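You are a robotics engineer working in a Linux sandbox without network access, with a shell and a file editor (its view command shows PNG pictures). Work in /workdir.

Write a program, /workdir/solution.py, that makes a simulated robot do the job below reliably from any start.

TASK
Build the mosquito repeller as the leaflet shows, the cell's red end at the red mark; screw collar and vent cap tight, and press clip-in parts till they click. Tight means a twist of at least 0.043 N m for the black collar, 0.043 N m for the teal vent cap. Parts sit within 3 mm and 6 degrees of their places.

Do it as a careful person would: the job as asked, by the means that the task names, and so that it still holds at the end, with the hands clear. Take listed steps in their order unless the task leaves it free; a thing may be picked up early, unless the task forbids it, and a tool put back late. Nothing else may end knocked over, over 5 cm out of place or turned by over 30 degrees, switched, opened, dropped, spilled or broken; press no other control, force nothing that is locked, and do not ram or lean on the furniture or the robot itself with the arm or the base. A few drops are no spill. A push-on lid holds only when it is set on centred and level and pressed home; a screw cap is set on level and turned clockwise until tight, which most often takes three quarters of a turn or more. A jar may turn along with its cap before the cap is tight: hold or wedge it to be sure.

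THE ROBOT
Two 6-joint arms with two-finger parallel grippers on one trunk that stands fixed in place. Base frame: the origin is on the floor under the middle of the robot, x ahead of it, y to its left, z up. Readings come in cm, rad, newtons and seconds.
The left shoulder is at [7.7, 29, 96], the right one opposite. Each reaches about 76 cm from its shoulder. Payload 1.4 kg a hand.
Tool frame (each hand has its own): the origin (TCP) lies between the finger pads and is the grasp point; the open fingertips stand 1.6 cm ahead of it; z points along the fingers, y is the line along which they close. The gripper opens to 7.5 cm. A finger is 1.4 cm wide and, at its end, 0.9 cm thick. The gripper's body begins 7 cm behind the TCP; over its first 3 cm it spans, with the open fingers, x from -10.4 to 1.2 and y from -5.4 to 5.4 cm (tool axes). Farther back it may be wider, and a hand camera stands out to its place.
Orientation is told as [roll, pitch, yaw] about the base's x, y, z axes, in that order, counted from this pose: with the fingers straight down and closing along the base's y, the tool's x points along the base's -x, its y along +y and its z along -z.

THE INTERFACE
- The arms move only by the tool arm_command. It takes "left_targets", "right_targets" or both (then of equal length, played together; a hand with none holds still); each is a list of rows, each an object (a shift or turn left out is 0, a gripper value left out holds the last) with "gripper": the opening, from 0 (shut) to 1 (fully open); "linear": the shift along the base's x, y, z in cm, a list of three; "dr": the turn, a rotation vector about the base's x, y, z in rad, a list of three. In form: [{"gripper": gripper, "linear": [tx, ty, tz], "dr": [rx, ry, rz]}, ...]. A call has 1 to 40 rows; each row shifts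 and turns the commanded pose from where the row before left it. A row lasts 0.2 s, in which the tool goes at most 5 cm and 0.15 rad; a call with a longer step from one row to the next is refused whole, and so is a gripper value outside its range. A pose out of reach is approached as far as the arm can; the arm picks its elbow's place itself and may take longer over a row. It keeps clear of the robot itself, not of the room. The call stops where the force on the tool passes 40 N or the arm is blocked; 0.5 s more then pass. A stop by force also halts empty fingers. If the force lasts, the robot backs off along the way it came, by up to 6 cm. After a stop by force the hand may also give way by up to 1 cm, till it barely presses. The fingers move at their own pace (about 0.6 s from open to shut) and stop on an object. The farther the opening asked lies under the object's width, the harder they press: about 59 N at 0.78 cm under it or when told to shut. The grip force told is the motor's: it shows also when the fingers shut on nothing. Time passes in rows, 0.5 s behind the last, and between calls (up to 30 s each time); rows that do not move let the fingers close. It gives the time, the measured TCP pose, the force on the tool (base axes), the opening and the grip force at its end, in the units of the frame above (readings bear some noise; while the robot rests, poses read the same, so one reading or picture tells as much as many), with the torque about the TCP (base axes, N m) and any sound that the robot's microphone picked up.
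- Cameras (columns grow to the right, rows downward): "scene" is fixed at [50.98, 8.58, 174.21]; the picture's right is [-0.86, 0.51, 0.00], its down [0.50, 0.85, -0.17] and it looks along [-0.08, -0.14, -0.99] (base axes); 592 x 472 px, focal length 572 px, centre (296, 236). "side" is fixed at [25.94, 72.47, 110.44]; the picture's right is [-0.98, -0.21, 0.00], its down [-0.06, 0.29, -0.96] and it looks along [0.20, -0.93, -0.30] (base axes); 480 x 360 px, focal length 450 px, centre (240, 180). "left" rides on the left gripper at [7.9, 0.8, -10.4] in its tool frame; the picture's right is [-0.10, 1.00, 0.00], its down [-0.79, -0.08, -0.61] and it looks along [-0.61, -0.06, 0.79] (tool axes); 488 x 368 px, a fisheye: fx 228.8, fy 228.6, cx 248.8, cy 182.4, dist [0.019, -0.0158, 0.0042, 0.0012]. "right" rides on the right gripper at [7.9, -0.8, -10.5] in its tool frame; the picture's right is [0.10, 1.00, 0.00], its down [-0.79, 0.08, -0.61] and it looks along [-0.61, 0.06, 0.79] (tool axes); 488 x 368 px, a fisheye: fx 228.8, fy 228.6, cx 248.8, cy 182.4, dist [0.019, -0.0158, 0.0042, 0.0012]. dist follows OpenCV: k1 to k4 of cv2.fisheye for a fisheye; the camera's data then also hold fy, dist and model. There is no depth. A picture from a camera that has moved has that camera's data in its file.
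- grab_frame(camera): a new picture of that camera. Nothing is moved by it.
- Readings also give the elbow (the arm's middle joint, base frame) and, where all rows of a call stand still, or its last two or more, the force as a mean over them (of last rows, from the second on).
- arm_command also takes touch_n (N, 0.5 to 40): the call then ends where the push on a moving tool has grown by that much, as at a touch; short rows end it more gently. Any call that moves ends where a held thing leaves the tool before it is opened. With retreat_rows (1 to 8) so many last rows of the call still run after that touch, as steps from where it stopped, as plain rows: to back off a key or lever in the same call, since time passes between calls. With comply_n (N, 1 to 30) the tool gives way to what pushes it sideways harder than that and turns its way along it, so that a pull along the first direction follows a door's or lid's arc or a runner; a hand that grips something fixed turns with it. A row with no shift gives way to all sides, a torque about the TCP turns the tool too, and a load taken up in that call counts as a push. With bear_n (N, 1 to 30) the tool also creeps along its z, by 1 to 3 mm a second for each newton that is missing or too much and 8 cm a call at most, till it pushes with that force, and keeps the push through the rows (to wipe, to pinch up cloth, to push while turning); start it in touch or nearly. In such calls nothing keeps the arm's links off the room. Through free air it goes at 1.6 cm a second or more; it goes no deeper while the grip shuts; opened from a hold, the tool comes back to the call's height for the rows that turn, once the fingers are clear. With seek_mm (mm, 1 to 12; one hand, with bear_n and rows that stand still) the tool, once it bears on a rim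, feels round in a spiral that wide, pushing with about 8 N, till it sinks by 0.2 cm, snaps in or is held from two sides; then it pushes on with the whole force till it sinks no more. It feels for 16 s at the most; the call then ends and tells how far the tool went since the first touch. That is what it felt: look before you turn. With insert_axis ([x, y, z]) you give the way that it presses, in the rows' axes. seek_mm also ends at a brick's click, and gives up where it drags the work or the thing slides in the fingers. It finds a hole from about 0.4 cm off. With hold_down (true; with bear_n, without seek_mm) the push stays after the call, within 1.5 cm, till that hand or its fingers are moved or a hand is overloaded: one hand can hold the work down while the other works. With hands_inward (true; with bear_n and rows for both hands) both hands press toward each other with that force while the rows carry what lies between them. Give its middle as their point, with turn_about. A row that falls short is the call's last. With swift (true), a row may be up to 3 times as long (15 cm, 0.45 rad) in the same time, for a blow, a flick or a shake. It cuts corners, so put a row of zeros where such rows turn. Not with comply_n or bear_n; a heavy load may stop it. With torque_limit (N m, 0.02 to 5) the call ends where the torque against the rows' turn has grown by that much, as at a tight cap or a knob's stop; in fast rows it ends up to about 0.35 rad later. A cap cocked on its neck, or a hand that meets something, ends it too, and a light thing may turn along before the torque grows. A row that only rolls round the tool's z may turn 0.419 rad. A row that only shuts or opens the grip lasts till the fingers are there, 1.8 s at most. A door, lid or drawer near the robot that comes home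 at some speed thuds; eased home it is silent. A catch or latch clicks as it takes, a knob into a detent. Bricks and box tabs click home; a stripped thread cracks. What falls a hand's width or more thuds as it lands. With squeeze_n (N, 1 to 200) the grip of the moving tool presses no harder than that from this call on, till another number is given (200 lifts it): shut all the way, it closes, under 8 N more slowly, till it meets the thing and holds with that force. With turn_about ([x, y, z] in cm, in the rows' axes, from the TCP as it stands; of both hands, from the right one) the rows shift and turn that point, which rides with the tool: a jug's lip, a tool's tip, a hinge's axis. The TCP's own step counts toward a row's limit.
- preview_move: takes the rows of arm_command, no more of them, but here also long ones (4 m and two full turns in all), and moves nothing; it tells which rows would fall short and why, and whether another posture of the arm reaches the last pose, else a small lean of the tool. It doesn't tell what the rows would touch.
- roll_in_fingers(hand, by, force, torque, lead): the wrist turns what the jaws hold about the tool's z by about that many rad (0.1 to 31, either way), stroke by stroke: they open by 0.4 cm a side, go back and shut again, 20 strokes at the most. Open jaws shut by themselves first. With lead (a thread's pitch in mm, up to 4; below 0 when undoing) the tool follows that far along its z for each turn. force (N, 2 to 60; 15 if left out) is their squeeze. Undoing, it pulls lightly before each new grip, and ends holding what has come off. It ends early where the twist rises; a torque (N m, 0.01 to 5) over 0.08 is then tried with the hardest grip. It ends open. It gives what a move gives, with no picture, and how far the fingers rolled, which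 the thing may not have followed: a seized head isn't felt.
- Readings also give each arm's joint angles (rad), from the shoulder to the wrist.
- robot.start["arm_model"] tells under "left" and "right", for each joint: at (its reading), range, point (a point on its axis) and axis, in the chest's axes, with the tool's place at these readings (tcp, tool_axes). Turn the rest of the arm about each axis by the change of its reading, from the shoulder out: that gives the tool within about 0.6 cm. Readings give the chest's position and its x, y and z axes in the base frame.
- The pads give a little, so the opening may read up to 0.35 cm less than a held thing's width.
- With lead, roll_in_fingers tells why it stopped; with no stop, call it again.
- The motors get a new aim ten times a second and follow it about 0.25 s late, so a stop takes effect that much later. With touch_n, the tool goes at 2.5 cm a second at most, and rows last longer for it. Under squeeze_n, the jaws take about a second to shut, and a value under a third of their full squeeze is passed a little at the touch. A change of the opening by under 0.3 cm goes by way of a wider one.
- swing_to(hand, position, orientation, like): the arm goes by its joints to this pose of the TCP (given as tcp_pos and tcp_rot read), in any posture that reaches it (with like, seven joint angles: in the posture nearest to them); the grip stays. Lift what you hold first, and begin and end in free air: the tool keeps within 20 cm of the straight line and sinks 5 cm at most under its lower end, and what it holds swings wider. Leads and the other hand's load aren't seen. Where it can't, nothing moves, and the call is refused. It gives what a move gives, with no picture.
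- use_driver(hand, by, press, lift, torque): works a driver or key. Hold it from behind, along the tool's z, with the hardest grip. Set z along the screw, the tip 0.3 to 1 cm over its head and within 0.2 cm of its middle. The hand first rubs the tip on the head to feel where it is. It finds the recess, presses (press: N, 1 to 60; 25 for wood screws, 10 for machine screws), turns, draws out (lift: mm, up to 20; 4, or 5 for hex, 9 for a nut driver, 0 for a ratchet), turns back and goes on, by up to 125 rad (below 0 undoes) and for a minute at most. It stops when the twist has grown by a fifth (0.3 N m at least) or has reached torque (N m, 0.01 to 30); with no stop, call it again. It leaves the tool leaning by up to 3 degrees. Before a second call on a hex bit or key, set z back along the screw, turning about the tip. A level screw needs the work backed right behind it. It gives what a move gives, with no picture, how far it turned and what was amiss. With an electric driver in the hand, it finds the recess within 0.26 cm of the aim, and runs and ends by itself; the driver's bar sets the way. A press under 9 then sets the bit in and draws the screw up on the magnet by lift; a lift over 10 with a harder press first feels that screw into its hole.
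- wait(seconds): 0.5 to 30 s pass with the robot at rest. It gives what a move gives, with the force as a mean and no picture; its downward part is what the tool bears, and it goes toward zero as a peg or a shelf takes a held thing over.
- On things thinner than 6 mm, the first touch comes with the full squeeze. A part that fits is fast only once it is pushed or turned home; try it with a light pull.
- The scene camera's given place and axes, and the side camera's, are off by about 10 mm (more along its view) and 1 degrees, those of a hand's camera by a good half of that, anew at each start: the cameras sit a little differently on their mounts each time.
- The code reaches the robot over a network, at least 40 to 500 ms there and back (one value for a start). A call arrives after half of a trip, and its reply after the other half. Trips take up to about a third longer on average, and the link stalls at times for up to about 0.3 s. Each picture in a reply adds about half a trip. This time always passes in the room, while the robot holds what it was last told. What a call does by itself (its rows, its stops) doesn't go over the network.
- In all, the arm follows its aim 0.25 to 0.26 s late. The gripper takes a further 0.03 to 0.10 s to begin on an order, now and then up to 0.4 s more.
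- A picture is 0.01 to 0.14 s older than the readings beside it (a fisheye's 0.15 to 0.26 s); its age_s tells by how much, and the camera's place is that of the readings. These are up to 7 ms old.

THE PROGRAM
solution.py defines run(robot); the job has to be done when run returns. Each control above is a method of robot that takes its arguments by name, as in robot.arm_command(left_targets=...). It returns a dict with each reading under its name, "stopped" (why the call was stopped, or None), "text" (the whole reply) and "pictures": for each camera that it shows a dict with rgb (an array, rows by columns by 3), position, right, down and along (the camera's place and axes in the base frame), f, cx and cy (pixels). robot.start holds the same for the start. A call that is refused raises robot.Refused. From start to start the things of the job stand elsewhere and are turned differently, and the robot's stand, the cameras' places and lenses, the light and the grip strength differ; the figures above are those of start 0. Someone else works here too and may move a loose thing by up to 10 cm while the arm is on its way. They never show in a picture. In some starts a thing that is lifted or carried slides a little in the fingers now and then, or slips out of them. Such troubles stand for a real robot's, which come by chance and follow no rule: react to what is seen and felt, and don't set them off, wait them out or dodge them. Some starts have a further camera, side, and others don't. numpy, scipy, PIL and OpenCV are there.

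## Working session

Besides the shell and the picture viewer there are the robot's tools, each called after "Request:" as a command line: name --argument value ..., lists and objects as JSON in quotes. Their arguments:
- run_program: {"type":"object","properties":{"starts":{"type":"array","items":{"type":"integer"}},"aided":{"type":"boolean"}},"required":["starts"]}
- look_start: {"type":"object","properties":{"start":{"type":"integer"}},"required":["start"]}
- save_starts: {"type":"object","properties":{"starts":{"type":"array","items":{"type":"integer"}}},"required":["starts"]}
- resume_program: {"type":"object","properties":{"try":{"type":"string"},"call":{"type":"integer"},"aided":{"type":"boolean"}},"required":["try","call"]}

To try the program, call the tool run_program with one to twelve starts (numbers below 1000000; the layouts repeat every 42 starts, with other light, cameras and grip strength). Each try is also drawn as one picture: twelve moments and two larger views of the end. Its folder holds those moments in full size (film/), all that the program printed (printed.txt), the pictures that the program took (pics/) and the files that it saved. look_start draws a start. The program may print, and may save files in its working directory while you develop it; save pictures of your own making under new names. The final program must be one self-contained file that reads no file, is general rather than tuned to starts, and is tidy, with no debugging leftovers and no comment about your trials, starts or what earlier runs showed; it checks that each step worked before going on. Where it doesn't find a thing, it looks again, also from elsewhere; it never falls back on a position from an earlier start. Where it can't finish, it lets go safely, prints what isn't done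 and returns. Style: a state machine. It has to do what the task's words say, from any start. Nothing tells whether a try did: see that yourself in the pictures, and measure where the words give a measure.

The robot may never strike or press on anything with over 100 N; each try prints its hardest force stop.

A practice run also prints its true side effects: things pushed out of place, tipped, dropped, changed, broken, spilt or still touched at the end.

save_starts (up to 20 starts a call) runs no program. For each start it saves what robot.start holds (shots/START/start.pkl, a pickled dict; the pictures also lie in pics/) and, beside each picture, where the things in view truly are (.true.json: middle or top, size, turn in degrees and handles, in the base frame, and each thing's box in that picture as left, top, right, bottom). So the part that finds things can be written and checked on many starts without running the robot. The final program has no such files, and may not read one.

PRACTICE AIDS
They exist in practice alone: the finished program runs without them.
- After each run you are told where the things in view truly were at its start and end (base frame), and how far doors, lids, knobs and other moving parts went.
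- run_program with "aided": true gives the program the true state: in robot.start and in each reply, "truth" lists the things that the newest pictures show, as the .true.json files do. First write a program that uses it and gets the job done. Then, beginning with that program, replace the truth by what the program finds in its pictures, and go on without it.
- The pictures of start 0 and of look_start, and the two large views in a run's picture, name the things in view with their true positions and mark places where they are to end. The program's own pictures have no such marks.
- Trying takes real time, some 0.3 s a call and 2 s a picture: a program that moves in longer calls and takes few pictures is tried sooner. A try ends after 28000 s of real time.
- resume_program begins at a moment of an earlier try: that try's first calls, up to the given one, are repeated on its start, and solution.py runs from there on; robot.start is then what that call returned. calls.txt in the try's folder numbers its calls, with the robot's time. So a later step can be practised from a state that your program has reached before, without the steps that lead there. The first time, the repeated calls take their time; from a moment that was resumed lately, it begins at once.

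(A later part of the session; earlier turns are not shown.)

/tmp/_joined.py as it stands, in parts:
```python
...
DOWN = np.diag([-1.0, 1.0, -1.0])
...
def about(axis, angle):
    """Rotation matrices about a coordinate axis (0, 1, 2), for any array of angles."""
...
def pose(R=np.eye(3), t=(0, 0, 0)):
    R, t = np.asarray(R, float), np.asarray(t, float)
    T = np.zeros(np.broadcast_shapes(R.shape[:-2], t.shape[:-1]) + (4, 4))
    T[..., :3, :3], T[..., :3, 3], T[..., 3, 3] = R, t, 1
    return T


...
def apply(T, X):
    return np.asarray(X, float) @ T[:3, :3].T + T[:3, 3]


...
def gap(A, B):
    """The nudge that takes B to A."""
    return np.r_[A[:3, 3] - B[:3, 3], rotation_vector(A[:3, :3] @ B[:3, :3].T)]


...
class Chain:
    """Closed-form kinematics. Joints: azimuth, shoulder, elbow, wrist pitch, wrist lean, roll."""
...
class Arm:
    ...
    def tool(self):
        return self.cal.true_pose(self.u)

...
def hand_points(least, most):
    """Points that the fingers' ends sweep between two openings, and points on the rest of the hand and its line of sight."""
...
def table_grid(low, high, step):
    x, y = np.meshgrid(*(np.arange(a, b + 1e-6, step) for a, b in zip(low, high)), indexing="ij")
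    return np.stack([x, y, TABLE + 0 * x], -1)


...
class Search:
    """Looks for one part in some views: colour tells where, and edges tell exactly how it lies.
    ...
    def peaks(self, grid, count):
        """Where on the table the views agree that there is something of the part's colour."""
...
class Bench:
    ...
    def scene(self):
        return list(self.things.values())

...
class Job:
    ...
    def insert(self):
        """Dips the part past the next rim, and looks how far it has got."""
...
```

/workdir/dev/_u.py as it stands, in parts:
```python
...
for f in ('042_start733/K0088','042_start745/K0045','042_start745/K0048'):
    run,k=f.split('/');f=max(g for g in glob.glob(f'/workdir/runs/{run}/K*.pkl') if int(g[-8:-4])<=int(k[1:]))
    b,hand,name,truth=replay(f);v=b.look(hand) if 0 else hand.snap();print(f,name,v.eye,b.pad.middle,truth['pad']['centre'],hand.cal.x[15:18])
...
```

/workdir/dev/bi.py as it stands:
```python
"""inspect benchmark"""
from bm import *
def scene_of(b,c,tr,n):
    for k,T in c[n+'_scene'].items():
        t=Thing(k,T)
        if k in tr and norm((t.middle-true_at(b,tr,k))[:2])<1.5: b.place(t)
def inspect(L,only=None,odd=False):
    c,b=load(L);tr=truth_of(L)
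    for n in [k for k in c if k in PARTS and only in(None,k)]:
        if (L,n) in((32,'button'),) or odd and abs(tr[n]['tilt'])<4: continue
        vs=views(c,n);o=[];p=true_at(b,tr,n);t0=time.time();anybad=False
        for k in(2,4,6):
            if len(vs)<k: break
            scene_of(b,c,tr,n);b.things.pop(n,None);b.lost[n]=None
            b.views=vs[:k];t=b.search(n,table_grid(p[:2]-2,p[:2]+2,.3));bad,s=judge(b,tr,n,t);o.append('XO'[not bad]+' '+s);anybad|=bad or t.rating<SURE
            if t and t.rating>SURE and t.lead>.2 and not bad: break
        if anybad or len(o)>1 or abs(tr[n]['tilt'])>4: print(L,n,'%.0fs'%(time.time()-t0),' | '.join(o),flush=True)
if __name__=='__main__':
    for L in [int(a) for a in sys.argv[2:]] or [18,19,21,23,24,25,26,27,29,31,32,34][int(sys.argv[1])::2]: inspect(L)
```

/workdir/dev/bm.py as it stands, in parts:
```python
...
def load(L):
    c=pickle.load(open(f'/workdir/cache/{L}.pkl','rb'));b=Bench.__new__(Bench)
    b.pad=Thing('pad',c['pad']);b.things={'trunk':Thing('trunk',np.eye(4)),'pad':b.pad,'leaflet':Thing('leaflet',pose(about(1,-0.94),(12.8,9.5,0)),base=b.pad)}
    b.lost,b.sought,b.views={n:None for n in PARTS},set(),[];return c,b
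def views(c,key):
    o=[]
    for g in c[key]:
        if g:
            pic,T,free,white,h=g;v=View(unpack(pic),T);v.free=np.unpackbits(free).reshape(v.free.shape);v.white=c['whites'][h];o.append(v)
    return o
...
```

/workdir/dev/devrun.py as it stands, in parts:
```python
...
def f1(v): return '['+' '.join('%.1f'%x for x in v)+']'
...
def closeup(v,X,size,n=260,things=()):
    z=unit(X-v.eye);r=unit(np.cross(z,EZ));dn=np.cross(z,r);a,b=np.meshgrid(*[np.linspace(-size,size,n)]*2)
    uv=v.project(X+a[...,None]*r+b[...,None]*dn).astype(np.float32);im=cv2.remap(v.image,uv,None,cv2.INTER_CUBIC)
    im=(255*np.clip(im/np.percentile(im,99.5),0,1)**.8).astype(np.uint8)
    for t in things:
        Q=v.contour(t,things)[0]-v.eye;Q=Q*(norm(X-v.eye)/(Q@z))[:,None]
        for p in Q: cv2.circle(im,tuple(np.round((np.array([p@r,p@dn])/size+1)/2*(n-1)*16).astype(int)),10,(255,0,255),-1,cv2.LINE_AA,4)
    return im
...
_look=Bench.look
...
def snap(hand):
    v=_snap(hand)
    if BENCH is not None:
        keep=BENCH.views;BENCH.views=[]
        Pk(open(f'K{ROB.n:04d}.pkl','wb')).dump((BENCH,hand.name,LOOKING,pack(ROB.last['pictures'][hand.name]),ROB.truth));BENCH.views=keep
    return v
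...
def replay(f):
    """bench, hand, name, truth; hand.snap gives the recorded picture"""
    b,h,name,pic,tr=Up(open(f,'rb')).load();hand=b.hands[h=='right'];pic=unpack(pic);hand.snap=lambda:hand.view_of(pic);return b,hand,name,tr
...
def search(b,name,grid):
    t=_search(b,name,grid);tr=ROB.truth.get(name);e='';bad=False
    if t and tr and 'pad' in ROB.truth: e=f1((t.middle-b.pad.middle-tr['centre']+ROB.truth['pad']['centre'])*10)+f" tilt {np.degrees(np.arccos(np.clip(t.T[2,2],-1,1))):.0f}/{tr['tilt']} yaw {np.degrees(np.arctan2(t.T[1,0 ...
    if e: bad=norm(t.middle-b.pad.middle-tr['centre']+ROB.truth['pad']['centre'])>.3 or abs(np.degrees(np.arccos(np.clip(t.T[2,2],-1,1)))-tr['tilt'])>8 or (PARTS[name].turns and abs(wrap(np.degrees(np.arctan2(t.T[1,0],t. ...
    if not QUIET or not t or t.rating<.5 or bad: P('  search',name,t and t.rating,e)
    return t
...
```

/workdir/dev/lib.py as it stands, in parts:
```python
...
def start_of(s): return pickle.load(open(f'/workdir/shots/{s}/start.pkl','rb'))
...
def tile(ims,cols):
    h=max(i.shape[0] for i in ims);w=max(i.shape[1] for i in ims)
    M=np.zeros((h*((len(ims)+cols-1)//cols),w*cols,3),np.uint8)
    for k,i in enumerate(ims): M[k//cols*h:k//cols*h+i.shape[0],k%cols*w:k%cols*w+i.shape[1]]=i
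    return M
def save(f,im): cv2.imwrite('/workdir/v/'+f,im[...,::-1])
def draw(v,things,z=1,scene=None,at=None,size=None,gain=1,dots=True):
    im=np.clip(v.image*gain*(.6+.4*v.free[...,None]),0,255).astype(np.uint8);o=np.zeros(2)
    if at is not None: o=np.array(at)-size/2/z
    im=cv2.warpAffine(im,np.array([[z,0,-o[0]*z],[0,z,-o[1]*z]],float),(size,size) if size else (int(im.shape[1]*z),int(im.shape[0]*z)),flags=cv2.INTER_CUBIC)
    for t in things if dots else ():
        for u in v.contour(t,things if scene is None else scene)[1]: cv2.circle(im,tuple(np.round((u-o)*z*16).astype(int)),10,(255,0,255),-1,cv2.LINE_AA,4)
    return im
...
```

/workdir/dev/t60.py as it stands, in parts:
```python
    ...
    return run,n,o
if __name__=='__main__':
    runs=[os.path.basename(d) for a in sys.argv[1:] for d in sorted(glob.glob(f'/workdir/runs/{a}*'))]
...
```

```bash
cd /workdir/dev; export OMP_NUM_THREADS=1; cat bc.py | head -30; cat > rk.py <<'E'
"""replay searches on recorded looks: rk.py RUN name K1,K2.. [reach|survey]"""
from devrun import *
import devrun as D
def views_of(run,ks):
    vs=[]
    for k in ks:
        b,h,nm,tr=replay(f'/workdir/runs/{run}/K{k:04d}.pkl');b.views=[]
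        try: v=D._look(b,h,nm)
        except Trouble: pass
        if b.views: vs.append(v)
        else: print('noloc',k)
    b.views=vs;return b,tr
def ks_between(run,a,z): return [k for k in (int(f[-8:-4]) for f in sorted(glob.glob(f'/workdir/runs/{run}/K*.pkl'))) if a<k<=z]
if __name__=='__main__':
    run,name=sys.argv[1:3];ks=ks_between(run,*map(int,sys.argv[3].split('-')));print(ks)
    b,tr=views_of(run,ks);p=np.array(tr[name]['centre'])-tr['pad']['centre']+b.pad.middle;print(tr[name]['tilt'],tr[name]['yaw'],p)
    c=b.pad.T[:3,3];r=float(sys.argv[4]) if len(sys.argv)>4 else 0
    grid=table_grid(p[:2]-r,p[:2]+r,.3) if r else table_grid(c[:2]-[16,34],c[:2]+[13,42],.4)
    S=Search(name,b.views,b.scene,b.pad);print('peaks',S.peaks(grid,3));F=S.run(grid,b.things.get(name) if os.environ.get('KNOWN') else None)
    for t in F[:8]: print(round(t.rating,2),f1((t.middle-p)*10),t.T[:3,2],t.T[:3,0],t.level)
    if r: ims=[cv2.hconcat([closeup(v,p,SHAPES[name].radius+1,230)]+[closeup(v,p,SHAPES[name].radius+1,230,[t]) for t in F[:2]]) for v in b.views[-4:]]
    else: ims=[draw(v,[F[0],b.pad],1) for v in b.views]
    save('a.png',tile(ims,2 if r else 4))
E
python3 rk.py 043_start780 cover 70-98 4.5;  cp ../v/a.png ../v/b.png; python3 rk.py 043_start774 foot 0-27
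```

```text
"""bc.py L:name:k ... candidates with their terms, drawn"""
from bi import *
ims=[]
_rated=Search.rated;C=[]
def rated(s,trials):
    r=_rated(s,trials);C.extend(trials);return r
Search.rated=rated
for a in sys.argv[1:]:
    L,n,k=a.split(':');c,b=load(int(L));tr=truth_of(int(L));p=true_at(b,tr,n);C.clear()
    if k=='s':
        b.views=views(c,'survey');vs=sorted(b.views,key=lambda v:norm(v.eye-p)+99*~v.shows(v.project(p)))
    else: scene_of(b,c,tr,n);vs=b.views=views(c,n)[:int(k)]
    b.things.pop(n,None);b.lost[n]=None;b.search(n,table_grid(p[:2]-2,p[:2]+2,.3));print(a,'true tilt',tr[n]['tilt'])
    C.sort(key=lambda t:-t[0].rating)
    for t,e,col,odd,*r in C[:5]: print('   r%.2f t%.0f az%.0f d%.1f'%(t.rating,tilt(t),np.degrees(np.arctan2(t.T[1,2],t.T[0,2])),norm((t.middle-p)[:2])),'lean'*(not t.level),'edges %.0f/%.0f colour %.0f/%.0f odd %.2f'%(*e,*col,odd),*r)
    for t,*_ in (C+C+C)[:3]: ims+=[closeup(v,p,SHAPES[n].radius+.6,200,[t]) for v in vs[:2]]
save('a.png',tile(ims,6))
[73, 83, 86, 89, 92, 95, 98]
90 -45.0 [38.1 -2.  80.8]
peaks [array([38.4, -1.4, 75. ])]
0.75 [-0.6 0.1 0.1] [0.71 0.7  0.  ] [-0.7   0.71 -0.  ] True
[4, 7, 10, 13, 17, 20, 23, 26]
0 -12.0 [44.8 12.5 76.6]
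peaks [array([ 45.8, -10.4,  75. ]), array([ 55.8, -21.6,  75. ]), array([ 55.8, -11.6,  75. ])]
0.42 [154.5 -347.9 14.0] [ 0. -0.  1.] [-0. -1. -0.] True
0.21 [154.5 -345.3 14.0] [0. 0. 1.] [ 0.  1. -0.] True
0.21 [142.2 -348.2 14.0] [ 0. -0.  1.] [-0.  1.  0.] True
0.17 [179.5 -363.8 -0.0] [-0. -0.  1.] [-1.   -0.04 -0.  ] True
0.04 [181.0 -353.2 0.0] [0. 0. 1.] [ 0.99  0.14 -0.  ] True
0.02 [139.7 -350.0 14.0] [ 0. -0.  1.] [ 0.05 -1.   -0.  ] True
0.02 [165.3 -325.2 -0.0] [-0. -0.  1.] [0.98 0.2  0.  ] True
-0.0 [165.6 -270.9 -0.0] [-0.  0.  1.] [ 0.05 -1.    0.  ] True
```

View /workdir/v/a.png

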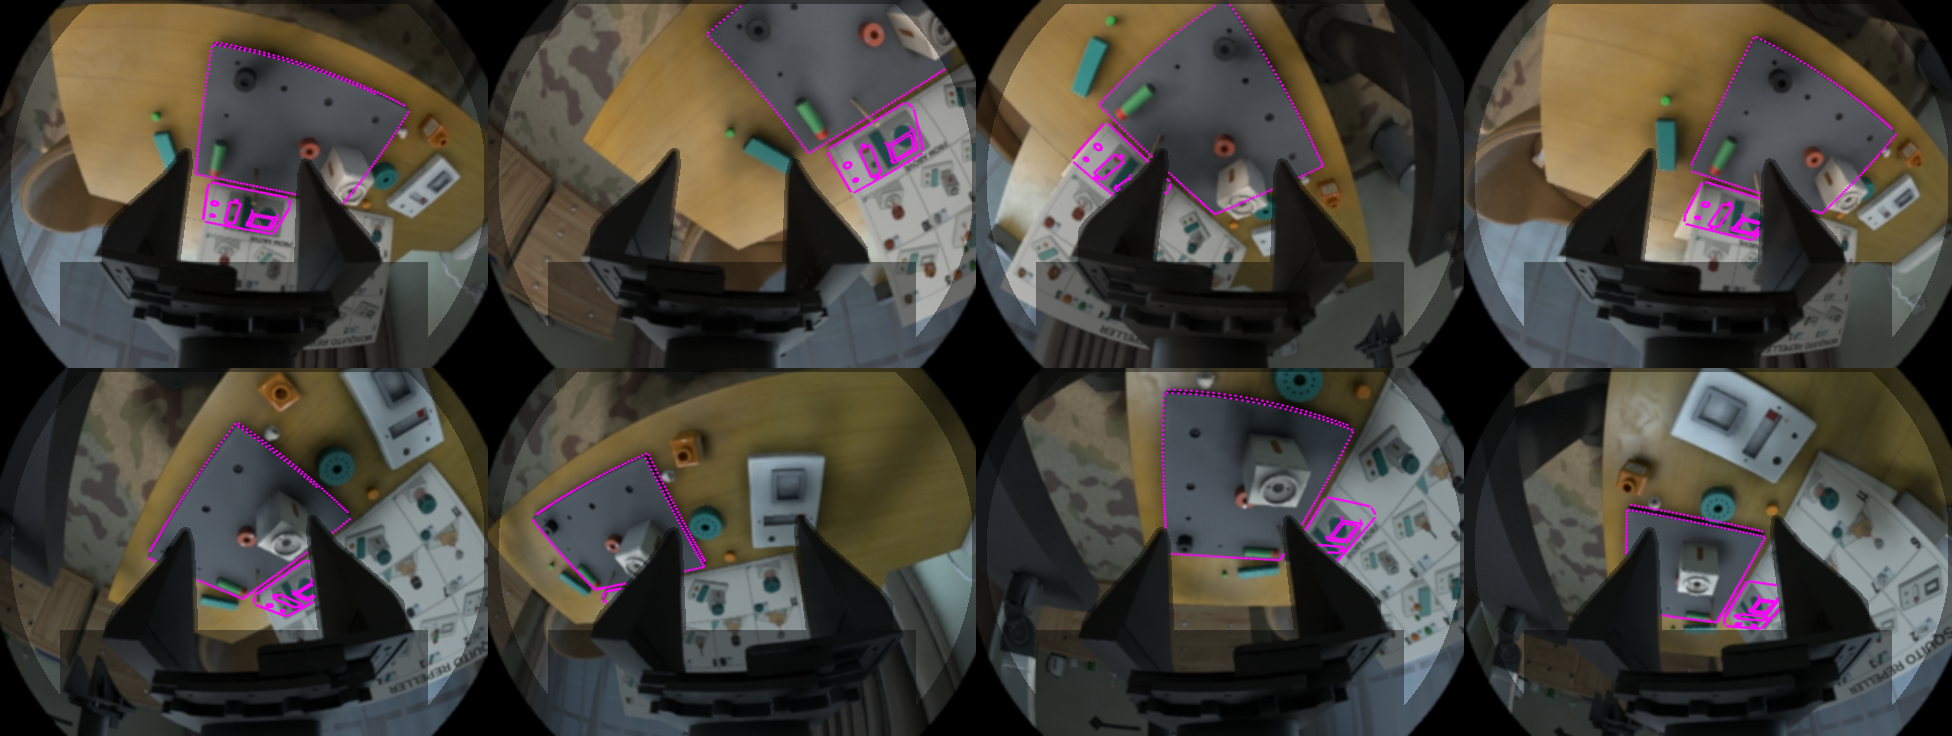

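View /workdir/v/b.png

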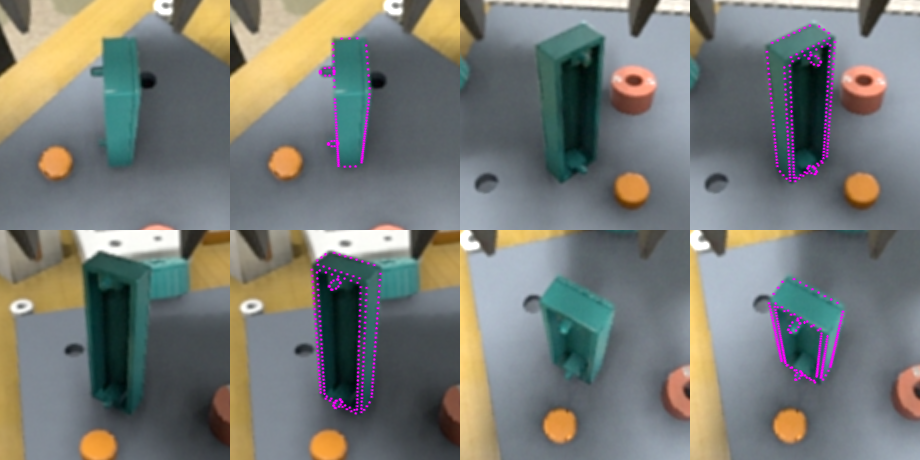

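```bash
cd /workdir/runs; grep -n "robot's body" 043_start*/replies.txt | cut -c1-420; sed -n 33,38p 043_start780/replies.txt | cut -c1-330; echo; cat 043_start787/log.txt | cut -c1-200 | head -30; echo; cut -c1-200 043_start790/log.txt | head -50
```

```text
043_start780/replies.txt:37:37 | arm_command | {} | clock: 99.5 | left_tcp_pos: [28.88, 43.96, 96.59] | left_tcp_rot: [0.0, -0.005, 0.553] | left_ft_force: [0.9, -0.2, 0.0] | left_ft_torque: [0.0, -0.03, -0.04] | left_gripper_width: 7.51 | left_grasp_force: 0.1 | right_tcp_pos: [32.11, -26.04, 78.34] | right_tcp_rot: [-0.023, -0.642, 0.049] | right_ft_force: [0.4, -0.7, 2.9] | right_ft_torque: [0.02, 0.11, 0.01] | ri
043_start780/replies.txt:50:50 | arm_command | {} | clock: 125.2 | left_tcp_pos: [28.95, 43.93, 96.61] | left_tcp_rot: [0.0, -0.007, 0.552] | left_ft_force: [0.1, 0.3, 0.2] | left_ft_torque: [-0.02, -0.02, 0.01] | left_gripper_width: 7.51 | left_grasp_force: 0.1 | right_tcp_pos: [32.05, -26.16, 77.87] | right_tcp_rot: [-0.03, -0.639, 0.052] | right_ft_force: [1.0, -0.9, 3.3] | right_ft_torque: [-0.04, 0.09, 0.05] | r
043_start787/replies.txt:50:50 | arm_command | {} | clock: 152.4 | left_tcp_pos: [18.67, -15.77, 88.34] | left_tcp_rot: [-0.089, 0.473, 0.597] | left_ft_force: [0.5, -0.5, 2.7] | left_ft_torque: [0.1, -0.02, 0.0] | left_gripper_width: 1.72 | left_grasp_force: 0.1 | left hand out of reach, approached as far as the arm can: row 3 (row 3: the arm would meet the robot's body; short by 0.9 cm and 0.0 rad) | right_tcp_pos:
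33 | grab_frame | {'camera': 'right'} | taken
34 | arm_command | {} | clock: 96.3 | left_tcp_pos: [28.89, 43.96, 96.59] | left_tcp_rot: [0.0, -0.003, 0.553] | left_ft_force: [1.0, 0.1, -0.2] | left_ft_torque: [-0.01, -0.02, -0.01] | left_gripper_width: 7.51 | left_grasp_force: 0.0 | right_tcp_pos: [32.12, -26.05, 78.69] | right_tcp_rot: [-0.023, -0.642, 0.049] | right_ft_fo
35 | wait | {'seconds': 0.5} | clock: 97.5 | left_tcp_pos: [28.89, 43.96, 96.59] | left_tcp_rot: [0.0, -0.003, 0.553] | left_ft_force: [-0.1, -0.5, -0.2] | left_mean force: [0.75, -0.15, -0.19] | left_ft_torque: [0.05, -0.05, -0.02] | left_gripper_width: 7.51 | left_grasp_force: 0.0 | right_tcp_pos: [32.15, -26.04, 78.7] | right
36 | grab_frame | {'camera': 'right'} | taken
37 | arm_command | {} | clock: 99.5 | left_tcp_pos: [28.88, 43.96, 96.59] | left_tcp_rot: [0.0, -0.005, 0.553] | left_ft_force: [0.9, -0.2, 0.0] | left_ft_torque: [0.0, -0.03, -0.04] | left_gripper_width: 7.51 | left_grasp_force: 0.1 | right_tcp_pos: [32.11, -26.04, 78.34] | right_tcp_rot: [-0.023, -0.642, 0.049] | right_ft_forc
38 | swing_to | {'hand': 'right', 'position': [32.115244409975, -26.040546792518615, 78.32803227949952], 'like': [0.202, 0.059, 0.0, 2.82, -0.374, 1.686, 0.124], 'orientation': [-0.0230077346109823, -0.6428147892047442, 0.048801640657223734]} | clock: 100.4 | left_tcp_pos: [28.88, 43.96, 96.59] | left_tcp_rot: [0.0, -0.005, 0.55

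SURVEY #0
PICK #45 lens left stop tilt=25 19.33
   !!  left hand out of reach, approached as far as the arm can: row 3 (row 3: the arm would meet the robot's body; short by 0.9 cm and 0.0 rad)
the left arm did not get through: out of reach
RECOVER #51
no grip takes the lamp lens to its place
RECOVER #60
no grip takes the lamp lens to its place
RECOVER #68
no grip takes the lamp lens to its place
RECOVER #76
PICK #84 lens right free tilt=23 1.87
PUT_ASIDE #98
PICK #113 lens right stop tilt=40 17.54
PICK #141 lens right stop tilt=30 8.17
PICK #170 lens left final tilt=0 1.13
   !!  heard: snap
RELEASE #193 [-0.2 -0.6 -0.4] r1.3/0.9 err [-0.5 -0.7 -0.3] t2 5.77 1.93 z1.8-3.5 t4 y57
FINISH #196

SURVEY #0
  search cover 0.76 [-0.6 0.2 -2.5] tilt 26/42 yaw -179/-178.0
PICK #34 cover right free tilt=15 1.37
PUT_ASIDE #44
PICK #71 cover right free tilt=0 0.50
PUT_ASIDE #81
PICK #96 cover left free tilt=10 0.73
PUT_ASIDE #109
PICK #128 cover right stop tilt=30 14.62
no longer in its place: collar
RECOVER #131
PICK #145 cover right stop tilt=30 14.64
  search cover 0.78 [-0.4 4.9 0.0] tilt 90/90 yaw 1/-180.0
  search cover 0.87 [-0.5 4.9 0.1] tilt 90/90 yaw 2/-180.0
PICK #186 cover right stop tilt=40 7.56
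there is no free way for the right hand
RECOVER #186
PICK #201 cover right stop tilt=40 7.56
there is no free way for the right hand
RECOVER #201
PICK #209 cover right stop tilt=40 7.56
PICK #233 cover left final tilt=10 1.50
CAUGHT #268 [0.4 -1.3 5.2] r1.2/1.3 err [-0.0 -0.6 0.3] t0 2.23 -0.13 z2.4-4.3 t1 y0
  rub 0 8 [1.1,-0.4,-0.3] [-0.3,0.2,-0.1] [0.6,-1.0,-0.4] [0.7,1.0,0.1] [-0.1,-0.6,-0.4] [1.2,-0.2,-0.3] [-0.7,0.7,0.1] [2.1,-3.2,-0.5]
   !!  heard: snap
RELEASE #284 [0.4 0.4 0.1] r1.2/1.2 err [-0.3 -1.0 -0.7] t1 2.20 0.00 z1.9-3.8 t1 y0
FINISH #287
```

```bash
cd /workdir; cat > solution.py <<'E'
import sys
sys.path.insert(0,'/workdir/dev')
from lib import *
def run(robot):
    s=robot.start;out=[]
    T0=pose(Rotation.from_euler('xyz',s['right_tcp_rot']).as_matrix()@DOWN,s['right_tcp_pos'])
    for g in (1.0,0.2):
      for y,z in ((-10,77),(-10,84),(-26,77)):
        for yaw in (0,.8,1.57,2.6,-.8,-1.57):
          for tilt in (-.6,0,.5):
            if g<1 and (y!=-10 or tilt<0): continue
            T=pose(about(2,yaw)@about(1,tilt)@DOWN,(40,y,z));d=gap(T,T0)
            rows=[{'gripper':g,'linear':d[:3].tolist(),'dr':d[3:].tolist()}]+[{'linear':[-1.,0,0]}]*28
            try: t=robot.preview_move(right_targets=rows)['text']
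            except robot.Refused as e: t='REFUSED '+str(e)
            out.append((g,T,t))
    pickle.dump(out,open('probe.pkl','wb'))
E
```

```text
(no output)
```

Request:
run_program --starts '[31]' --aided true

```text
start 31: the program ran to its end; ended at 21 s after 78 calls; force stops 0; side effects: none; picture: runs/044_start31/film.png
truly, at the start (base frame, cm): weighted heater foot middle [34.5, 25.3, 76.6], turned -99.0 degrees; green heater cell middle [39.8, -13.5, 77.1], turned -90.0 degrees; amber refill middle [42.7, 11.9, 79.1], turned -138.0 degrees; beige wick middle [41.0, -7.0, 79.4], turned -90.0 degrees; teal cell cover middle [36.0, -23.9, 75.9], turned -155.0 degrees; white wick holder middle [43.5, 23.3, 75.7], turned -124.0 degrees; black collar middle [29.2, -19.6, 76.1], turned -64.0 degrees; white heater shell middle [25.2, 10.8, 80.1], turned -18.0 degrees; brown heating ring middle [23.7, 25.6, 76.1], turned -135.0 degrees; teal vent cap middle [35.3, 3.2, 77.6], turned -157.0 degrees; orange button cap middle [24.3, 17.6, 75.8], turned -76.0 degrees; green lamp lens middle [18.7, -14.8, 75.8], turned 167.0 degrees; grey parts pad middle [33.8, -2.5, 75.7], turned -90.0 degrees; mosquito repeller leaflet middle [56.5, 7.0, 88.3], turned -90.0 degrees
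truly, at the end (base frame, cm): weighted heater foot middle [34.5, 25.3, 76.6], turned -99.0 degrees; green heater cell middle [39.8, -13.5, 77.1], turned -90.0 degrees; amber refill middle [42.7, 11.9, 79.1], turned -138.0 degrees; beige wick middle [41.0, -7.0, 79.4], turned -90.0 degrees; teal cell cover middle [36.0, -23.9, 75.9], turned -155.0 degrees; white wick holder middle [43.5, 23.3, 75.7], turned -124.0 degrees; black collar middle [29.2, -19.6, 76.1], turned -64.0 degrees; white heater shell middle [25.2, 10.8, 80.1], turned -18.0 degrees; brown heating ring middle [23.7, 25.6, 76.1], turned -135.0 degrees; teal vent cap middle [35.3, 3.2, 77.6], turned -157.0 degrees; orange button cap middle [24.3, 17.6, 75.8], turned -76.0 degrees; green lamp lens middle [18.7, -14.8, 75.8], turned 167.0 degrees; grey parts pad middle [33.8, -2.5, 75.7], turned -90.0 degrees; mosquito repeller leaflet middle [56.5, 7.0, 88.3], turned -90.0 degrees
```

```bash
cd /workdir; python3 -c "
import pickle
o=pickle.load(open('runs/044_start31/probe.pkl','rb'))
for k in (0,1,2): print(o[k][2][:900]);print()
"
```

```text
right hand would fall short: row 10, 11, 12, 13, 14, 15, 16, 17, 18, 19, 20, 21, 22, 23, 24, 25, 26, 27, 28, 29 (row 10: the arm would meet the robot's body; short by 0.9 cm and 0.0 rad; no clear posture reaches the last pose from here)

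right hand would fall short: row 24, 25, 26, 27, 28, 29 (row 24: the arm would meet the robot's body; short by 0.5 cm and 0.0 rad; no clear posture reaches the last pose from here)

right hand would fall short: row 1, 2, 26, 27, 28, 29 (row 1: joint 4 at its end (1 is at the shoulder); short by 1.7 cm and 0.035 rad; no clear posture reaches the last pose from here)
```

```bash
cd /workdir/dev; cat > _p.py <<'E'
from lib import *
import re
o=pickle.load(open('../runs/044_start31/probe.pkl','rb'))
st=start_of(31);ch=Chain(st['arm_model']['right'],np.array(st['chest position']))
for g,T,t in o:
    m=re.search(r"\(row (\d+): ([^;]*); short by ([\d.]+) cm",t)
    if not m: print(g,T[:3,3],'free',t[:40]);continue
    if 'body' not in m[2]: continue
    x=40-(int(m[1])-1)+float(m[3]);X=T.copy();X[0,3]=x
    f,r=hand_points(7.5*g,7.5*g);r=r[np.abs(r[:,2]+10.4*r[:,0]/7.9)>.01]
    def dist(P):
        W=apply(X,P);d=np.hypot(np.maximum(W[:,0]-16.2,0),np.maximum(np.maximum(W[:,2]-86.5,81-W[:,2]),0));k=d.argmin();return f'{d[k]:.1f} {P[k].round(1)} x{W[k,0]:.1f} z{W[k,2]:.1f}'
    W=apply(X,np.vstack([f,r]));sh=np.hypot(W[:,0]-7.7,W[:,1]+29);k=sh.argmin()
    print(g,T[1,3],T[2,3],'yaw%.1f'%np.arctan2(-T[0,1],T[1,1]),'tilt%.1f'%np.arcsin(T[2,0]),'x=%.1f'%x,'|',dist(f),'|',dist(r),'| sh %.1f z%.0f'%(sh[k],W[k,2]))
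E
python3 _p.py
```

```text
1.0 -10.0 77.0 yaw-0.0 tilt-0.6 x=31.9 | 13.8 [ 0.6 -3.8 -2.7] x29.9 z78.9 | 1.6 [ 10.3  -2.  -10.6] x17.4 z79.9 | sh 18.1 z98
1.0 -10.0 77.0 yaw-0.0 tilt0.0 x=17.5 | 1.5 [ 0.6 -3.8 -2.7] x16.9 z79.7 | 0.1 [ 1.2 -5.4 -7. ] x16.3 z84.0 | sh 15.9 z82
1.0 -10.0 77.0 yaw0.8 tilt-0.6 x=27.2 | 6.2 [ 0.6  5.2 -2.7] x22.1 z78.9 | 1.0 [  8.    2.  -10.2] x17.2 z80.9 | sh 12.8 z80
1.0 -10.0 77.0 yaw0.8 tilt0.0 x=21.5 | 1.7 [ 0.6  5.2 -2.7] x17.4 z79.7 | 0.6 [ 0.6  6.  -5.2] x16.8 z82.2 | sh 13.0 z88
1.0 -10.0 77.0 yaw1.6 tilt-0.6 x=22.7 | 1.3 [-3.4  5.2 -2.7] x17.5 z81.2 | 0.5 [ 0.6  6.  -5.2] x16.7 z81.0 | sh 12.0 z98
1.0 -10.0 77.0 yaw1.6 tilt0.0 x=22.7 | 1.9 [ 0.6  5.2 -2.7] x17.5 z79.7 | 0.5 [ 0.6  6.  -5.2] x16.7 z82.2 | sh 15.6 z88
1.0 -10.0 77.0 yaw1.6 tilt0.5 x=22.7 | 1.9 [ 0.6  5.2 -2.7] x17.5 z79.7 | 0.5 [ 0.6  6.  -5.2] x16.7 z81.9 | sh 19.9 z91
1.0 -10.0 77.0 yaw2.6 tilt0.0 x=27.8 | 5.0 [-4.8  5.2 -2.7] x21.1 z79.7 | 0.0 [-10.    6.   -5.2] x16.1 z82.2 | sh 20.7 z82
1.0 -10.0 77.0 yaw2.6 tilt0.5 x=29.9 | 7.5 [-4.8  5.2 -2.7] x22.6 z77.1 | 0.0 [ -9.   4. -13.] x15.7 z84.1 | sh 21.7 z78
1.0 -10.0 77.0 yaw-0.8 tilt-0.6 x=28.4 | 7.4 [ 0.6 -5.2 -2.7] x23.3 z78.9 | 1.3 [ 10.3  -2.  -10.6] x16.9 z79.9 | sh 22.1 z83
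1.0 -10.0 77.0 yaw-0.8 tilt0.0 x=21.5 | 1.7 [ 0.6 -5.2 -2.7] x17.4 z79.7 | 0.6 [ 0.6 -6.  -5.2] x16.8 z82.2 | sh 17.2 z82
1.0 -10.0 77.0 yaw-0.8 tilt0.5 x=20.2 | 1.6 [ 0.6 -5.2 -2.7] x17.0 z79.7 | 1.0 [ 0.6 -5.8 -4.5] x17.2 z81.2 | sh 16.2 z80
1.0 -10.0 84.0 yaw-0.0 tilt-0.6 x=18.5 | 0.3 [ 0.6 -3.8 -2.7] x16.5 z85.9 | 0.2 [ 0.6 -3.8 -3.7] x15.9 z86.7 | sh 14.2 z92
1.0 -10.0 84.0 yaw-0.0 tilt0.0 x=17.3 | 0.5 [ 0.6 -3.8  1.6] x16.7 z82.4 | 1.3 [ 0.6 -3.8 -3.7] x16.7 z87.7 | sh 15.8 z89
1.0 -10.0 84.0 yaw0.8 tilt-0.6 x=21.8 | 0.5 [ 0.6  5.2 -2.7] x16.7 z85.9 | 0.2 [ 0.6  5.5 -3.7] x16.0 z86.7 | sh 9.0 z87
1.0 -10.0 84.0 yaw0.8 tilt0.0 x=21.0 | 0.7 [ 0.6  5.2 -2.7] x16.9 z86.7 | 1.3 [ 0.6  5.5 -3.7] x16.6 z87.7 | sh 12.7 z95
1.0 -10.0 84.0 yaw1.6 tilt-0.6 x=22.1 | 0.7 [ 0.6  5.2 -2.7] x16.9 z85.9 | 0.4 [ 0.6  5.5 -3.7] x16.6 z86.7 | sh 11.5 z105
1.0 -10.0 84.0 yaw1.6 tilt0.0 x=22.1 | 0.7 [ 0.6  5.2 -2.7] x16.9 z86.7 | 1.3 [ 0.6  5.5 -3.7] x16.6 z87.7 | sh 15.1 z95
1.0 -10.0 84.0 yaw1.6 tilt0.5 x=22.7 | 1.3 [-0.7  5.2 -2.7] x17.5 z86.0 | 0.5 [-6.5  6.  -5.2] x16.7 z85.5 | sh 19.9 z98
1.0 -10.0 84.0 yaw2.6 tilt0.0 x=23.7 | 0.8 [-4.8  5.2 -2.7] x17.0 z86.7 | 1.2 [-6.   5.5 -3.7] x15.7 z87.7 | sh 18.5 z89
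1.0 -10.0 84.0 yaw2.6 tilt0.5 x=29.5 | 6.0 [-4.8  5.2 -2.7] x22.2 z84.1 | 0.0 [-10.4   5.4  -7. ] x16.0 z85.2 | sh 21.5 z85
1.0 -10.0 84.0 yaw-0.8 tilt-0.6 x=21.8 | 0.5 [ 0.6 -5.2 -2.7] x16.7 z85.9 | 0.2 [ 0.6 -5.5 -3.7] x16.0 z86.7 | sh 17.4 z92
1.0 -10.0 84.0 yaw-0.8 tilt0.0 x=21.0 | 0.7 [ 0.6 -5.2 -2.7] x16.9 z86.7 | 1.3 [ 0.6 -5.5 -3.7] x16.6 z87.7 | sh 16.8 z89
1.0 -10.0 84.0 yaw-0.8 tilt0.5 x=20.7 | 0.3 [ 0.6 -4.6  1.6] x16.5 z82.9 | 1.7 [ 0.6 -5.5 -3.7] x17.6 z87.5 | sh 16.6 z87
1.0 -26.0 77.0 yaw-0.0 tilt-0.6 x=31.8 | 13.7 [ 0.6 -3.8 -2.7] x29.8 z78.9 | 1.5 [ 10.3  -2.  -10.6] x17.3 z79.9 | sh 9.7 z80
1.0 -26.0 77.0 yaw-0.0 tilt0.0 x=19.9 | 3.4 [ 0.6 -3.8 -2.7] x19.3 z79.7 | 0.7 [  8.   -2.  -10.2] x11.9 z87.2 | sh 2.1 z88
1.0 -26.0 77.0 yaw-0.0 tilt0.5 x=16.0 | 1.5 [ 0.6 -3.8 -2.7] x16.8 z79.7 | 1.1 [ 0.6 -3.8 -3.7] x17.2 z80.5 | sh 4.5 z91
1.0 -26.0 77.0 yaw0.8 tilt-0.6 x=27.2 | 6.2 [ 0.6  5.2 -2.7] x22.1 z78.9 | 1.0 [  8.    2.  -10.2] x17.2 z80.9 | sh 8.1 z98
1.0 -26.0 77.0 yaw0.8 tilt0.0 x=21.5 | 1.7 [ 0.6  5.2 -2.7] x17.4 z79.7 | 0.6 [ 0.6  6.  -5.2] x16.8 z82.2 | sh 6.0 z88
1.0 -26.0 77.0 yaw0.8 tilt0.5 x=20.2 | 1.6 [ 0.6  5.2 -2.7] x17.0 z79.7 | 1.0 [ 0.6  5.8 -4.5] x17.2 z81.2 | sh 8.5 z91
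1.0 -26.0 77.0 yaw1.6 tilt-0.6 x=22.7 | 1.3 [-3.4  5.2 -2.7] x17.5 z81.2 | 0.5 [ 0.6  6.  -5.2] x16.7 z81.0 | sh 9.0 z81
1.0 -26.0 77.0 yaw1.6 tilt0.0 x=22.7 | 1.9 [ 0.6  5.2 -2.7] x17.5 z79.7 | 0.5 [ 0.6  6.  -5.2] x16.7 z82.2 | sh 9.3 z82
1.0 -26.0 77.0 yaw1.6 tilt0.5 x=22.7 | 1.9 [ 0.6  5.2 -2.7] x17.5 z79.7 | 0.5 [ 0.6  6.  -5.2] x16.7 z81.9 | sh 10.3 z82
1.0 -26.0 77.0 yaw-0.8 tilt-0.6 x=28.4 | 7.4 [ 0.6 -5.2 -2.7] x23.3 z78.9 | 1.3 [ 10.3  -2.  -10.6] x16.9 z79.9 | sh 12.8 z85
1.0 -26.0 77.0 yaw-0.8 tilt0.0 x=21.5 | 1.7 [ 0.6 -5.2 -2.7] x17.4 z79.7 | 0.6 [ 0.6 -6.  -5.2] x16.8 z82.2 | sh 9.1 z84
1.0 -26.0 77.0 yaw-0.8 tilt0.5 x=20.2 | 1.6 [ 0.6 -5.2 -2.7] x17.0 z79.7 | 1.0 [ 0.6 -5.8 -4.5] x17.2 z81.2 | sh 8.3 z76
1.0 -26.0 77.0 yaw-1.6 tilt0.0 x=22.7 | 1.9 [ 0.6 -5.2 -2.7] x17.5 z79.7 | 0.5 [ 0.6 -6.  -5.2] x16.7 z82.2 | sh 9.0 z82
1.0 -26.0 77.0 yaw-1.6 tilt0.5 x=22.7 | 1.9 [ 0.6 -5.2 -2.7] x17.5 z79.7 | 0.5 [ 0.6 -6.  -5.2] x16.7 z81.9 | sh 9.1 z82
0.2 -10.0 77.0 yaw-0.0 tilt0.0 x=17.5 | 1.5 [ 0.6 -0.8 -2.7] x16.9 z79.7 | 0.1 [ 1.2 -5.4 -7. ] x16.3 z84.0 | sh 16.1 z84
0.2 -10.0 77.0 yaw0.8 tilt0.0 x=21.5 | 3.6 [ 0.6  2.2 -2.7] x19.5 z79.7 | 0.6 [ 1.2  5.4 -7. ] x16.8 z84.0 | sh 13.0 z88
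0.2 -10.0 77.0 yaw1.6 tilt0.0 x=22.7 | 4.5 [ 0.6  2.2 -2.7] x20.5 z79.7 | 1.1 [ 1.2  5.4 -7. ] x17.3 z84.0 | sh 15.6 z88
0.2 -10.0 77.0 yaw1.6 tilt0.5 x=22.7 | 4.5 [ 0.6  2.2 -2.7] x20.5 z79.7 | 1.1 [ 1.2  5.4 -7. ] x17.3 z83.7 | sh 19.9 z91
0.2 -10.0 77.0 yaw2.6 tilt0.0 x=27.8 | 6.5 [-4.8  2.2 -2.7] x22.6 z79.7 | 0.0 [-10.4   5.4  -7. ] x16.1 z84.0 | sh 21.3 z84
0.2 -10.0 77.0 yaw2.6 tilt0.5 x=29.9 | 8.8 [-4.8  2.2 -2.7] x24.1 z77.1 | 0.0 [ -9.   4. -13.] x15.7 z84.1 | sh 22.3 z80
0.2 -10.0 77.0 yaw-0.8 tilt0.0 x=21.5 | 3.6 [ 0.6 -2.2 -2.7] x19.5 z79.7 | 0.6 [ 1.2 -5.4 -7. ] x16.8 z84.0 | sh 17.7 z84
0.2 -10.0 77.0 yaw-0.8 tilt0.5 x=20.2 | 3.3 [ 0.6 -2.2 -2.7] x19.2 z79.7 | 1.7 [ 1.2 -5.4 -7. ] x17.9 z83.7 | sh 16.8 z83
0.2 -10.0 84.0 yaw-0.0 tilt0.0 x=17.3 | 0.5 [ 0.6 -0.8  1.6] x16.7 z82.4 | 1.3 [ 0.6 -0.8 -3.7] x16.7 z87.7 | sh 16.0 z91
0.2 -10.0 84.0 yaw0.8 tilt0.0 x=21.0 | 2.8 [ 0.6  2.2 -2.7] x19.0 z86.7 | 2.8 [ 0.6  2.5 -3.7] x18.8 z87.7 | sh 12.7 z95
0.2 -10.0 84.0 yaw1.6 tilt0.0 x=22.1 | 3.7 [ 0.6  2.2 -2.7] x19.9 z86.7 | 3.6 [ 0.6  2.5 -3.7] x19.6 z87.7 | sh 15.1 z95
0.2 -10.0 84.0 yaw1.6 tilt0.5 x=22.7 | 4.3 [-0.7  2.2 -2.7] x20.5 z86.0 | 1.1 [-8.1  5.4 -7. ] x17.3 z86.3 | sh 19.9 z98
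0.2 -10.0 84.0 yaw2.6 tilt0.0 x=23.7 | 2.3 [-4.8  2.2 -2.7] x18.5 z86.7 | 1.6 [-6.   2.5 -3.7] x17.3 z87.7 | sh 19.1 z91
0.2 -10.0 84.0 yaw2.6 tilt0.5 x=29.5 | 7.5 [-4.8  2.2 -2.7] x23.7 z84.1 | 0.0 [-10.4   5.4  -7. ] x16.0 z85.2 | sh 22.1 z87
0.2 -10.0 84.0 yaw-0.8 tilt0.0 x=21.0 | 2.8 [ 0.6 -2.2 -2.7] x19.0 z86.7 | 2.8 [ 0.6 -2.5 -3.7] x18.8 z87.7 | sh 17.4 z91
0.2 -10.0 84.0 yaw-0.8 tilt0.5 x=20.7 | 2.4 [ 0.6 -1.6  1.6] x18.6 z82.9 | 3.7 [ 0.6 -2.5 -3.7] x19.8 z87.5 | sh 17.2 z90
```

```bash
cd /workdir/dev; export OMP_NUM_THREADS=1; cat > tk.py <<'E'
"""tk.py RUN name a-b: estimate against truth at each recorded look"""
from rk import *
run,name=sys.argv[1:3];last=None
for k in ks_between(run,*map(int,sys.argv[3].split('-'))):
    b,h,nm,tr=replay(f'/workdir/runs/{run}/K{k:04d}.pkl');t=tr.get(name)
    T=h.tool@h.held.T if h.held else b.things[name].T if name in b.things else None
    if T is None or not t: continue
    s=f"{'H' if h.held else ' '} true {t['centre']} t{t['tilt']} y{t['yaw']} | {f1(apply(T,SHAPES[name].middle)-b.pad.middle+tr['pad']['centre'])} z{T[:3,2].round(1)} x{T[:3,0].round(1)}"
    if s[:40]!=last: print(k,h.name[0],s)
    last=s[:40]
E
python3 tk.py 043_start790 cover 26-240; echo; python3 tk.py 043_start780 cover 26-135; python3 - <<'E'
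import json,glob
for t in json.load(open(glob.glob('/workdir/shots/24/pics/*scene.true.json')[0]))['things']:
    if 'cover' in t['name']: print(t)
E
```

```text
30 r   true [21.9, -24.8, 76.2] t42 y-178.0 | [21.8 -24.8 75.9] z[-0.4 -0.   0.9] x[-0.9 -0.  -0.4]
47 r H true [28.4, -16.5, 79.3] t81 y-40.0 | [28.6 -16.6 79.5] z[ 0.5 -0.4  0.8] x[ 0.6 -0.5 -0.6]
55 r   true [28.8, -16.2, 77.7] t90 y-170.0 | [28.9 -16.3 77.6] z[ 0.5 -0.4  0.8] x[ 0.6 -0.5 -0.6]
85 r H true [28.3, -8.5, 80.8] t91 y128.0 | [28.1 -8.5 80.9] z[ 0.4 -0.9  0. ] x[ 0. -0. -1.]
93 r   true [27.9, -8.4, 77.7] t90 y-126.0 | [27.8 -8.5 77.8] z[ 0.4 -0.9  0. ] x[ 0. -0. -1.]
113 l H true [26.4, -16.0, 79.3] t53 y-143.0 | [26.2 -16.1 79.2] z[-0.7 -0.3  0.7] x[-0.5 -0.4 -0.7]
125 r   true [24.3, -18.0, 77.3] t180 y29.0 | [26.8 -16.4 77.7] z[-0.7 -0.3  0.7] x[-0.6 -0.3 -0.8]
160 r H true [25.3, -18.4, 82.1] t91 y180.0 | [25.2 -18.5 82.0] z[-0.  1. -0.] x[ 1.  0. -0.]
169 r   true [25.9, -18.5, 80.8] t90 y-180.0 | [25.8 -18.5 80.8] z[0.  1.  0.2] x[ 1. -0.  0.]
221 r H true [31.5, -5.4, 78.7] t1 y137.0 | [31.6 -5.1 78.8] z[-0.  0.  1.] x[-0.7  0.7 -0. ]
230 r   true [31.8, -5.7, 77.3] t0 y135.0 | [31.8 -5.5 77.4] z[0. 0. 1.] x[-0.7  0.7  0. ]

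30 r   true [33.0, -25.9, 75.9] t180 y-88.0 | [33.0 -26.0 75.9] z[ 0.  0. -1.] x[ 0. -1. -0.]
73 r H true [37.8, -2.8, 81.6] t92 y-45.0 | [37.6 -2.9 82.0] z[ 0.7  0.7 -0. ] x[ 0.7 -0.7 -0. ]
83 r   true [37.9, -2.5, 80.8] t90 y-45.0 | [37.8 -2.5 80.8] z[0.7 0.7 0.2] x[ 0.7 -0.7  0. ]
114 r H true [37.7, -1.6, 78.6] t179 y67.0 | [37.5 -1.5 78.5] z[ 0. -0.  1.] x[0.4 0.9 0. ]
124 r   true [37.9, -1.3, 77.3] t180 y68.0 | [37.8 -1.3 77.4] z[0. 0. 1.] x[0.4 0.9 0. ]
{'name': 'teal cell cover', 'centre': [33.0, -25.9, 75.9], 'size': [2.7, 8.8, 1.9], 'yaw': -88.0, 'tilt': 180, 'foot_top_z': [75.0, 76.9], 'box': [271, 405, 325, 431]}
```

```bash
cd /workdir/runs; grep -B7 "not been heard" 03[5-9]*/log.txt 04*/log.txt | grep -v rub | cut -c1-170 | head -50; cut -c1-200 043_start796/log.txt | head -8; grep -n "ring\|RECOV" 043_start775/log.txt | cut -c1-150
```

```text
038_start505/log.txt-PICK #910 shell right stop tilt=0 3.63
038_start505/log.txt-PICK #938 shell left final tilt=0 0.32
038_start505/log.txt-PRESS #976 [0.3 0.3 3.5] r1.0/0.9 err [0.1 0.3 -1.6] t2 -3.64 -0.06 z2.8-10.4 t2 y1
038_start505/log.txt-RELEASE #983 [0.2 0.0 0.4] r0.9/0.9 err [0.2 0.5 -1.8] t2 -3.64 -0.06 z2.5-10.1 t2 y1
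038_start505/log.txt-PRESS_HOME #986
038_start505/log.txt-PRESS_HOME #998
038_start505/log.txt-  seen shell 2 0.89 rise 0.04 -3.64 -0.06 z2.6-10.0 t0 y1
038_start505/log.txt:a clip has not been heard to click
--
038_start521/log.txt-PRESS_HOME #616
038_start521/log.txt-PRESS_HOME #628
038_start521/log.txt-PRESS_HOME #641
038_start521/log.txt-PRESS_HOME #653
038_start521/log.txt-PRESS_HOME #666
038_start521/log.txt-PRESS_HOME #682
038_start521/log.txt-  seen wick 2 1.01 rise -0.13 -3.71 0.02 z2.4-10.9 t1 y101
038_start521/log.txt:a clip has not been heard to click
--
038_start521/log.txt-PRESS_HOME #801
038_start521/log.txt-   !!  heard: snap
038_start521/log.txt-   !!  heard: pop
038_start521/log.txt-PRESS_HOME #812
038_start521/log.txt-PRESS_HOME #826
038_start521/log.txt-PRESS_HOME #840
038_start521/log.txt-  seen shell 2 1.05 rise -0.06 -3.61 0.01 z2.5-9.9 t0 y-180
038_start521/log.txt:a clip has not been heard to click
--
038_start532/log.txt-PRESS_HOME #1222
038_start532/log.txt-   !!  heard: snap
038_start532/log.txt-   !!  heard: pop
038_start532/log.txt-PRESS_HOME #1233
038_start532/log.txt-PRESS_HOME #1246
038_start532/log.txt-PRESS_HOME #1258
038_start532/log.txt-  seen shell 2 0.88 rise -0.03 -3.58 -0.04 z2.5-9.9 t0 y0
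038_start532/log.txt:a clip has not been heard to click
--
038_start533/log.txt-CAUGHT #951 [-0.3 0.3 8.2] r0.8/1.0 err [1.2 0.7 0.1] t0 -3.52 0.15 z3.2-10.7 t1 y179
038_start533/log.txt-CAUGHT #957 [0.8 2.3 7.8] r0.9/1.0 err [-0.1 -0.2 -0.3] t1 -3.52 0.15 z3.2-10.7 t1 y179
038_start533/log.txt-PRESS #967 [-0.1 -0.4 0.9] r1.0/1.0 err [-0.1 0.4 -1.2] t1 -3.51 -0.04 z2.5-10.0 t0 y-180
038_start533/log.txt-RELEASE #974 [-0.1 -0.1 0.8] r1.1/1.0 err [-0.2 0.5 -1.3] t0 -3.51 -0.04 z2.5-10.0 t0 y-180
038_start533/log.txt-PRESS_HOME #977
038_start533/log.txt-PRESS_HOME #990
038_start533/log.txt-  seen shell 2 1.07 rise -0.05 -3.61 -0.05 z2.6-10.0 t0 y-180
038_start533/log.txt:a clip has not been heard to click
--
038_start534/log.txt-  seen wick 2 1.04 rise -0.09 -3.70 0.00 z2.4-10.9 t0 y24
038_start534/log.txt-PICK #864 shell left final tilt=0 0.32
038_start534/log.txt-PRESS #896 [-0.4 -0.7 1.1] r1.2/0.9 err [0.1 -0.0 -1.0] t1 -3.60 0.00 z2.5-10.1 t2 y-180
038_start534/log.txt-RELEASE #903 [-0.7 -0.1 0.9] r1.1/0.9 err [-0.7 -0.6 -1.2] t1 -3.70 0.10 z2.5-10.0 t1 y-180
038_start534/log.txt-PRESS_HOME #906
SURVEY #0
  search cover 0.76 [0.9 -1.4 -2.5] tilt 26/37 yaw -132/-132.0
SLIDE_FOOT #26
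the fingers missed the heater foot
RECOVER #38
SLIDE_FOOT #41
PICK #67 cover right stop tilt=37 9.95
PICK #94 cover left final tilt=0 1.05
6:PICK #83 ring left free tilt=10 0.56
8:PICK #118 ring left stop tilt=30 6.87
9:  search ring -0.78 [44.9 -12.6 0.0] tilt 0/17 yaw 107/58.0
10:the heating ring is not where it was
11:RECOVER #146
12:PICK #160 ring left final tilt=17 1.31
```

```bash
cd /workdir/dev; export OMP_NUM_THREADS=1; python3 tk.py 043_start780 shell 230-320; cat > _u.py <<'E'
from rk import *
ims=[]
for k in ks_between('043_start780',240,280):
    b,h,nm,tr=replay(f'/workdir/runs/043_start780/K{k:04d}.pkl');v=h.snap();ims.append(cv2.putText(draw(v,[t for t in b.scene if t.name in('shell','pad','foot')],.8),str(k),(5,20),0,.7,(255,255,0)));print(k,b.lost)
save('a.png',tile(ims,5))
E
python3 _u.py
```

```text
233 l   true [33.7, 17.0, 78.7] t0 y-148.0 | [33.6 17.0 78.7] z[-0. -0.  1.] x[0.8 0.5 0. ]
264 l   true [37.0, 18.4, 79.6] t37 y177.0 | [22.4 37.6 77.8] z[-1.   0.1 -0. ] x[-0. -0.  1.]
243 {}
246 {}
258 {'shell': array([36.4 , 21.05, 83.85])}
261 {'shell': array([36.4 , 21.05, 83.85])}
264 {}
267 {}
270 {}
273 {}
276 {}
279 {}
```

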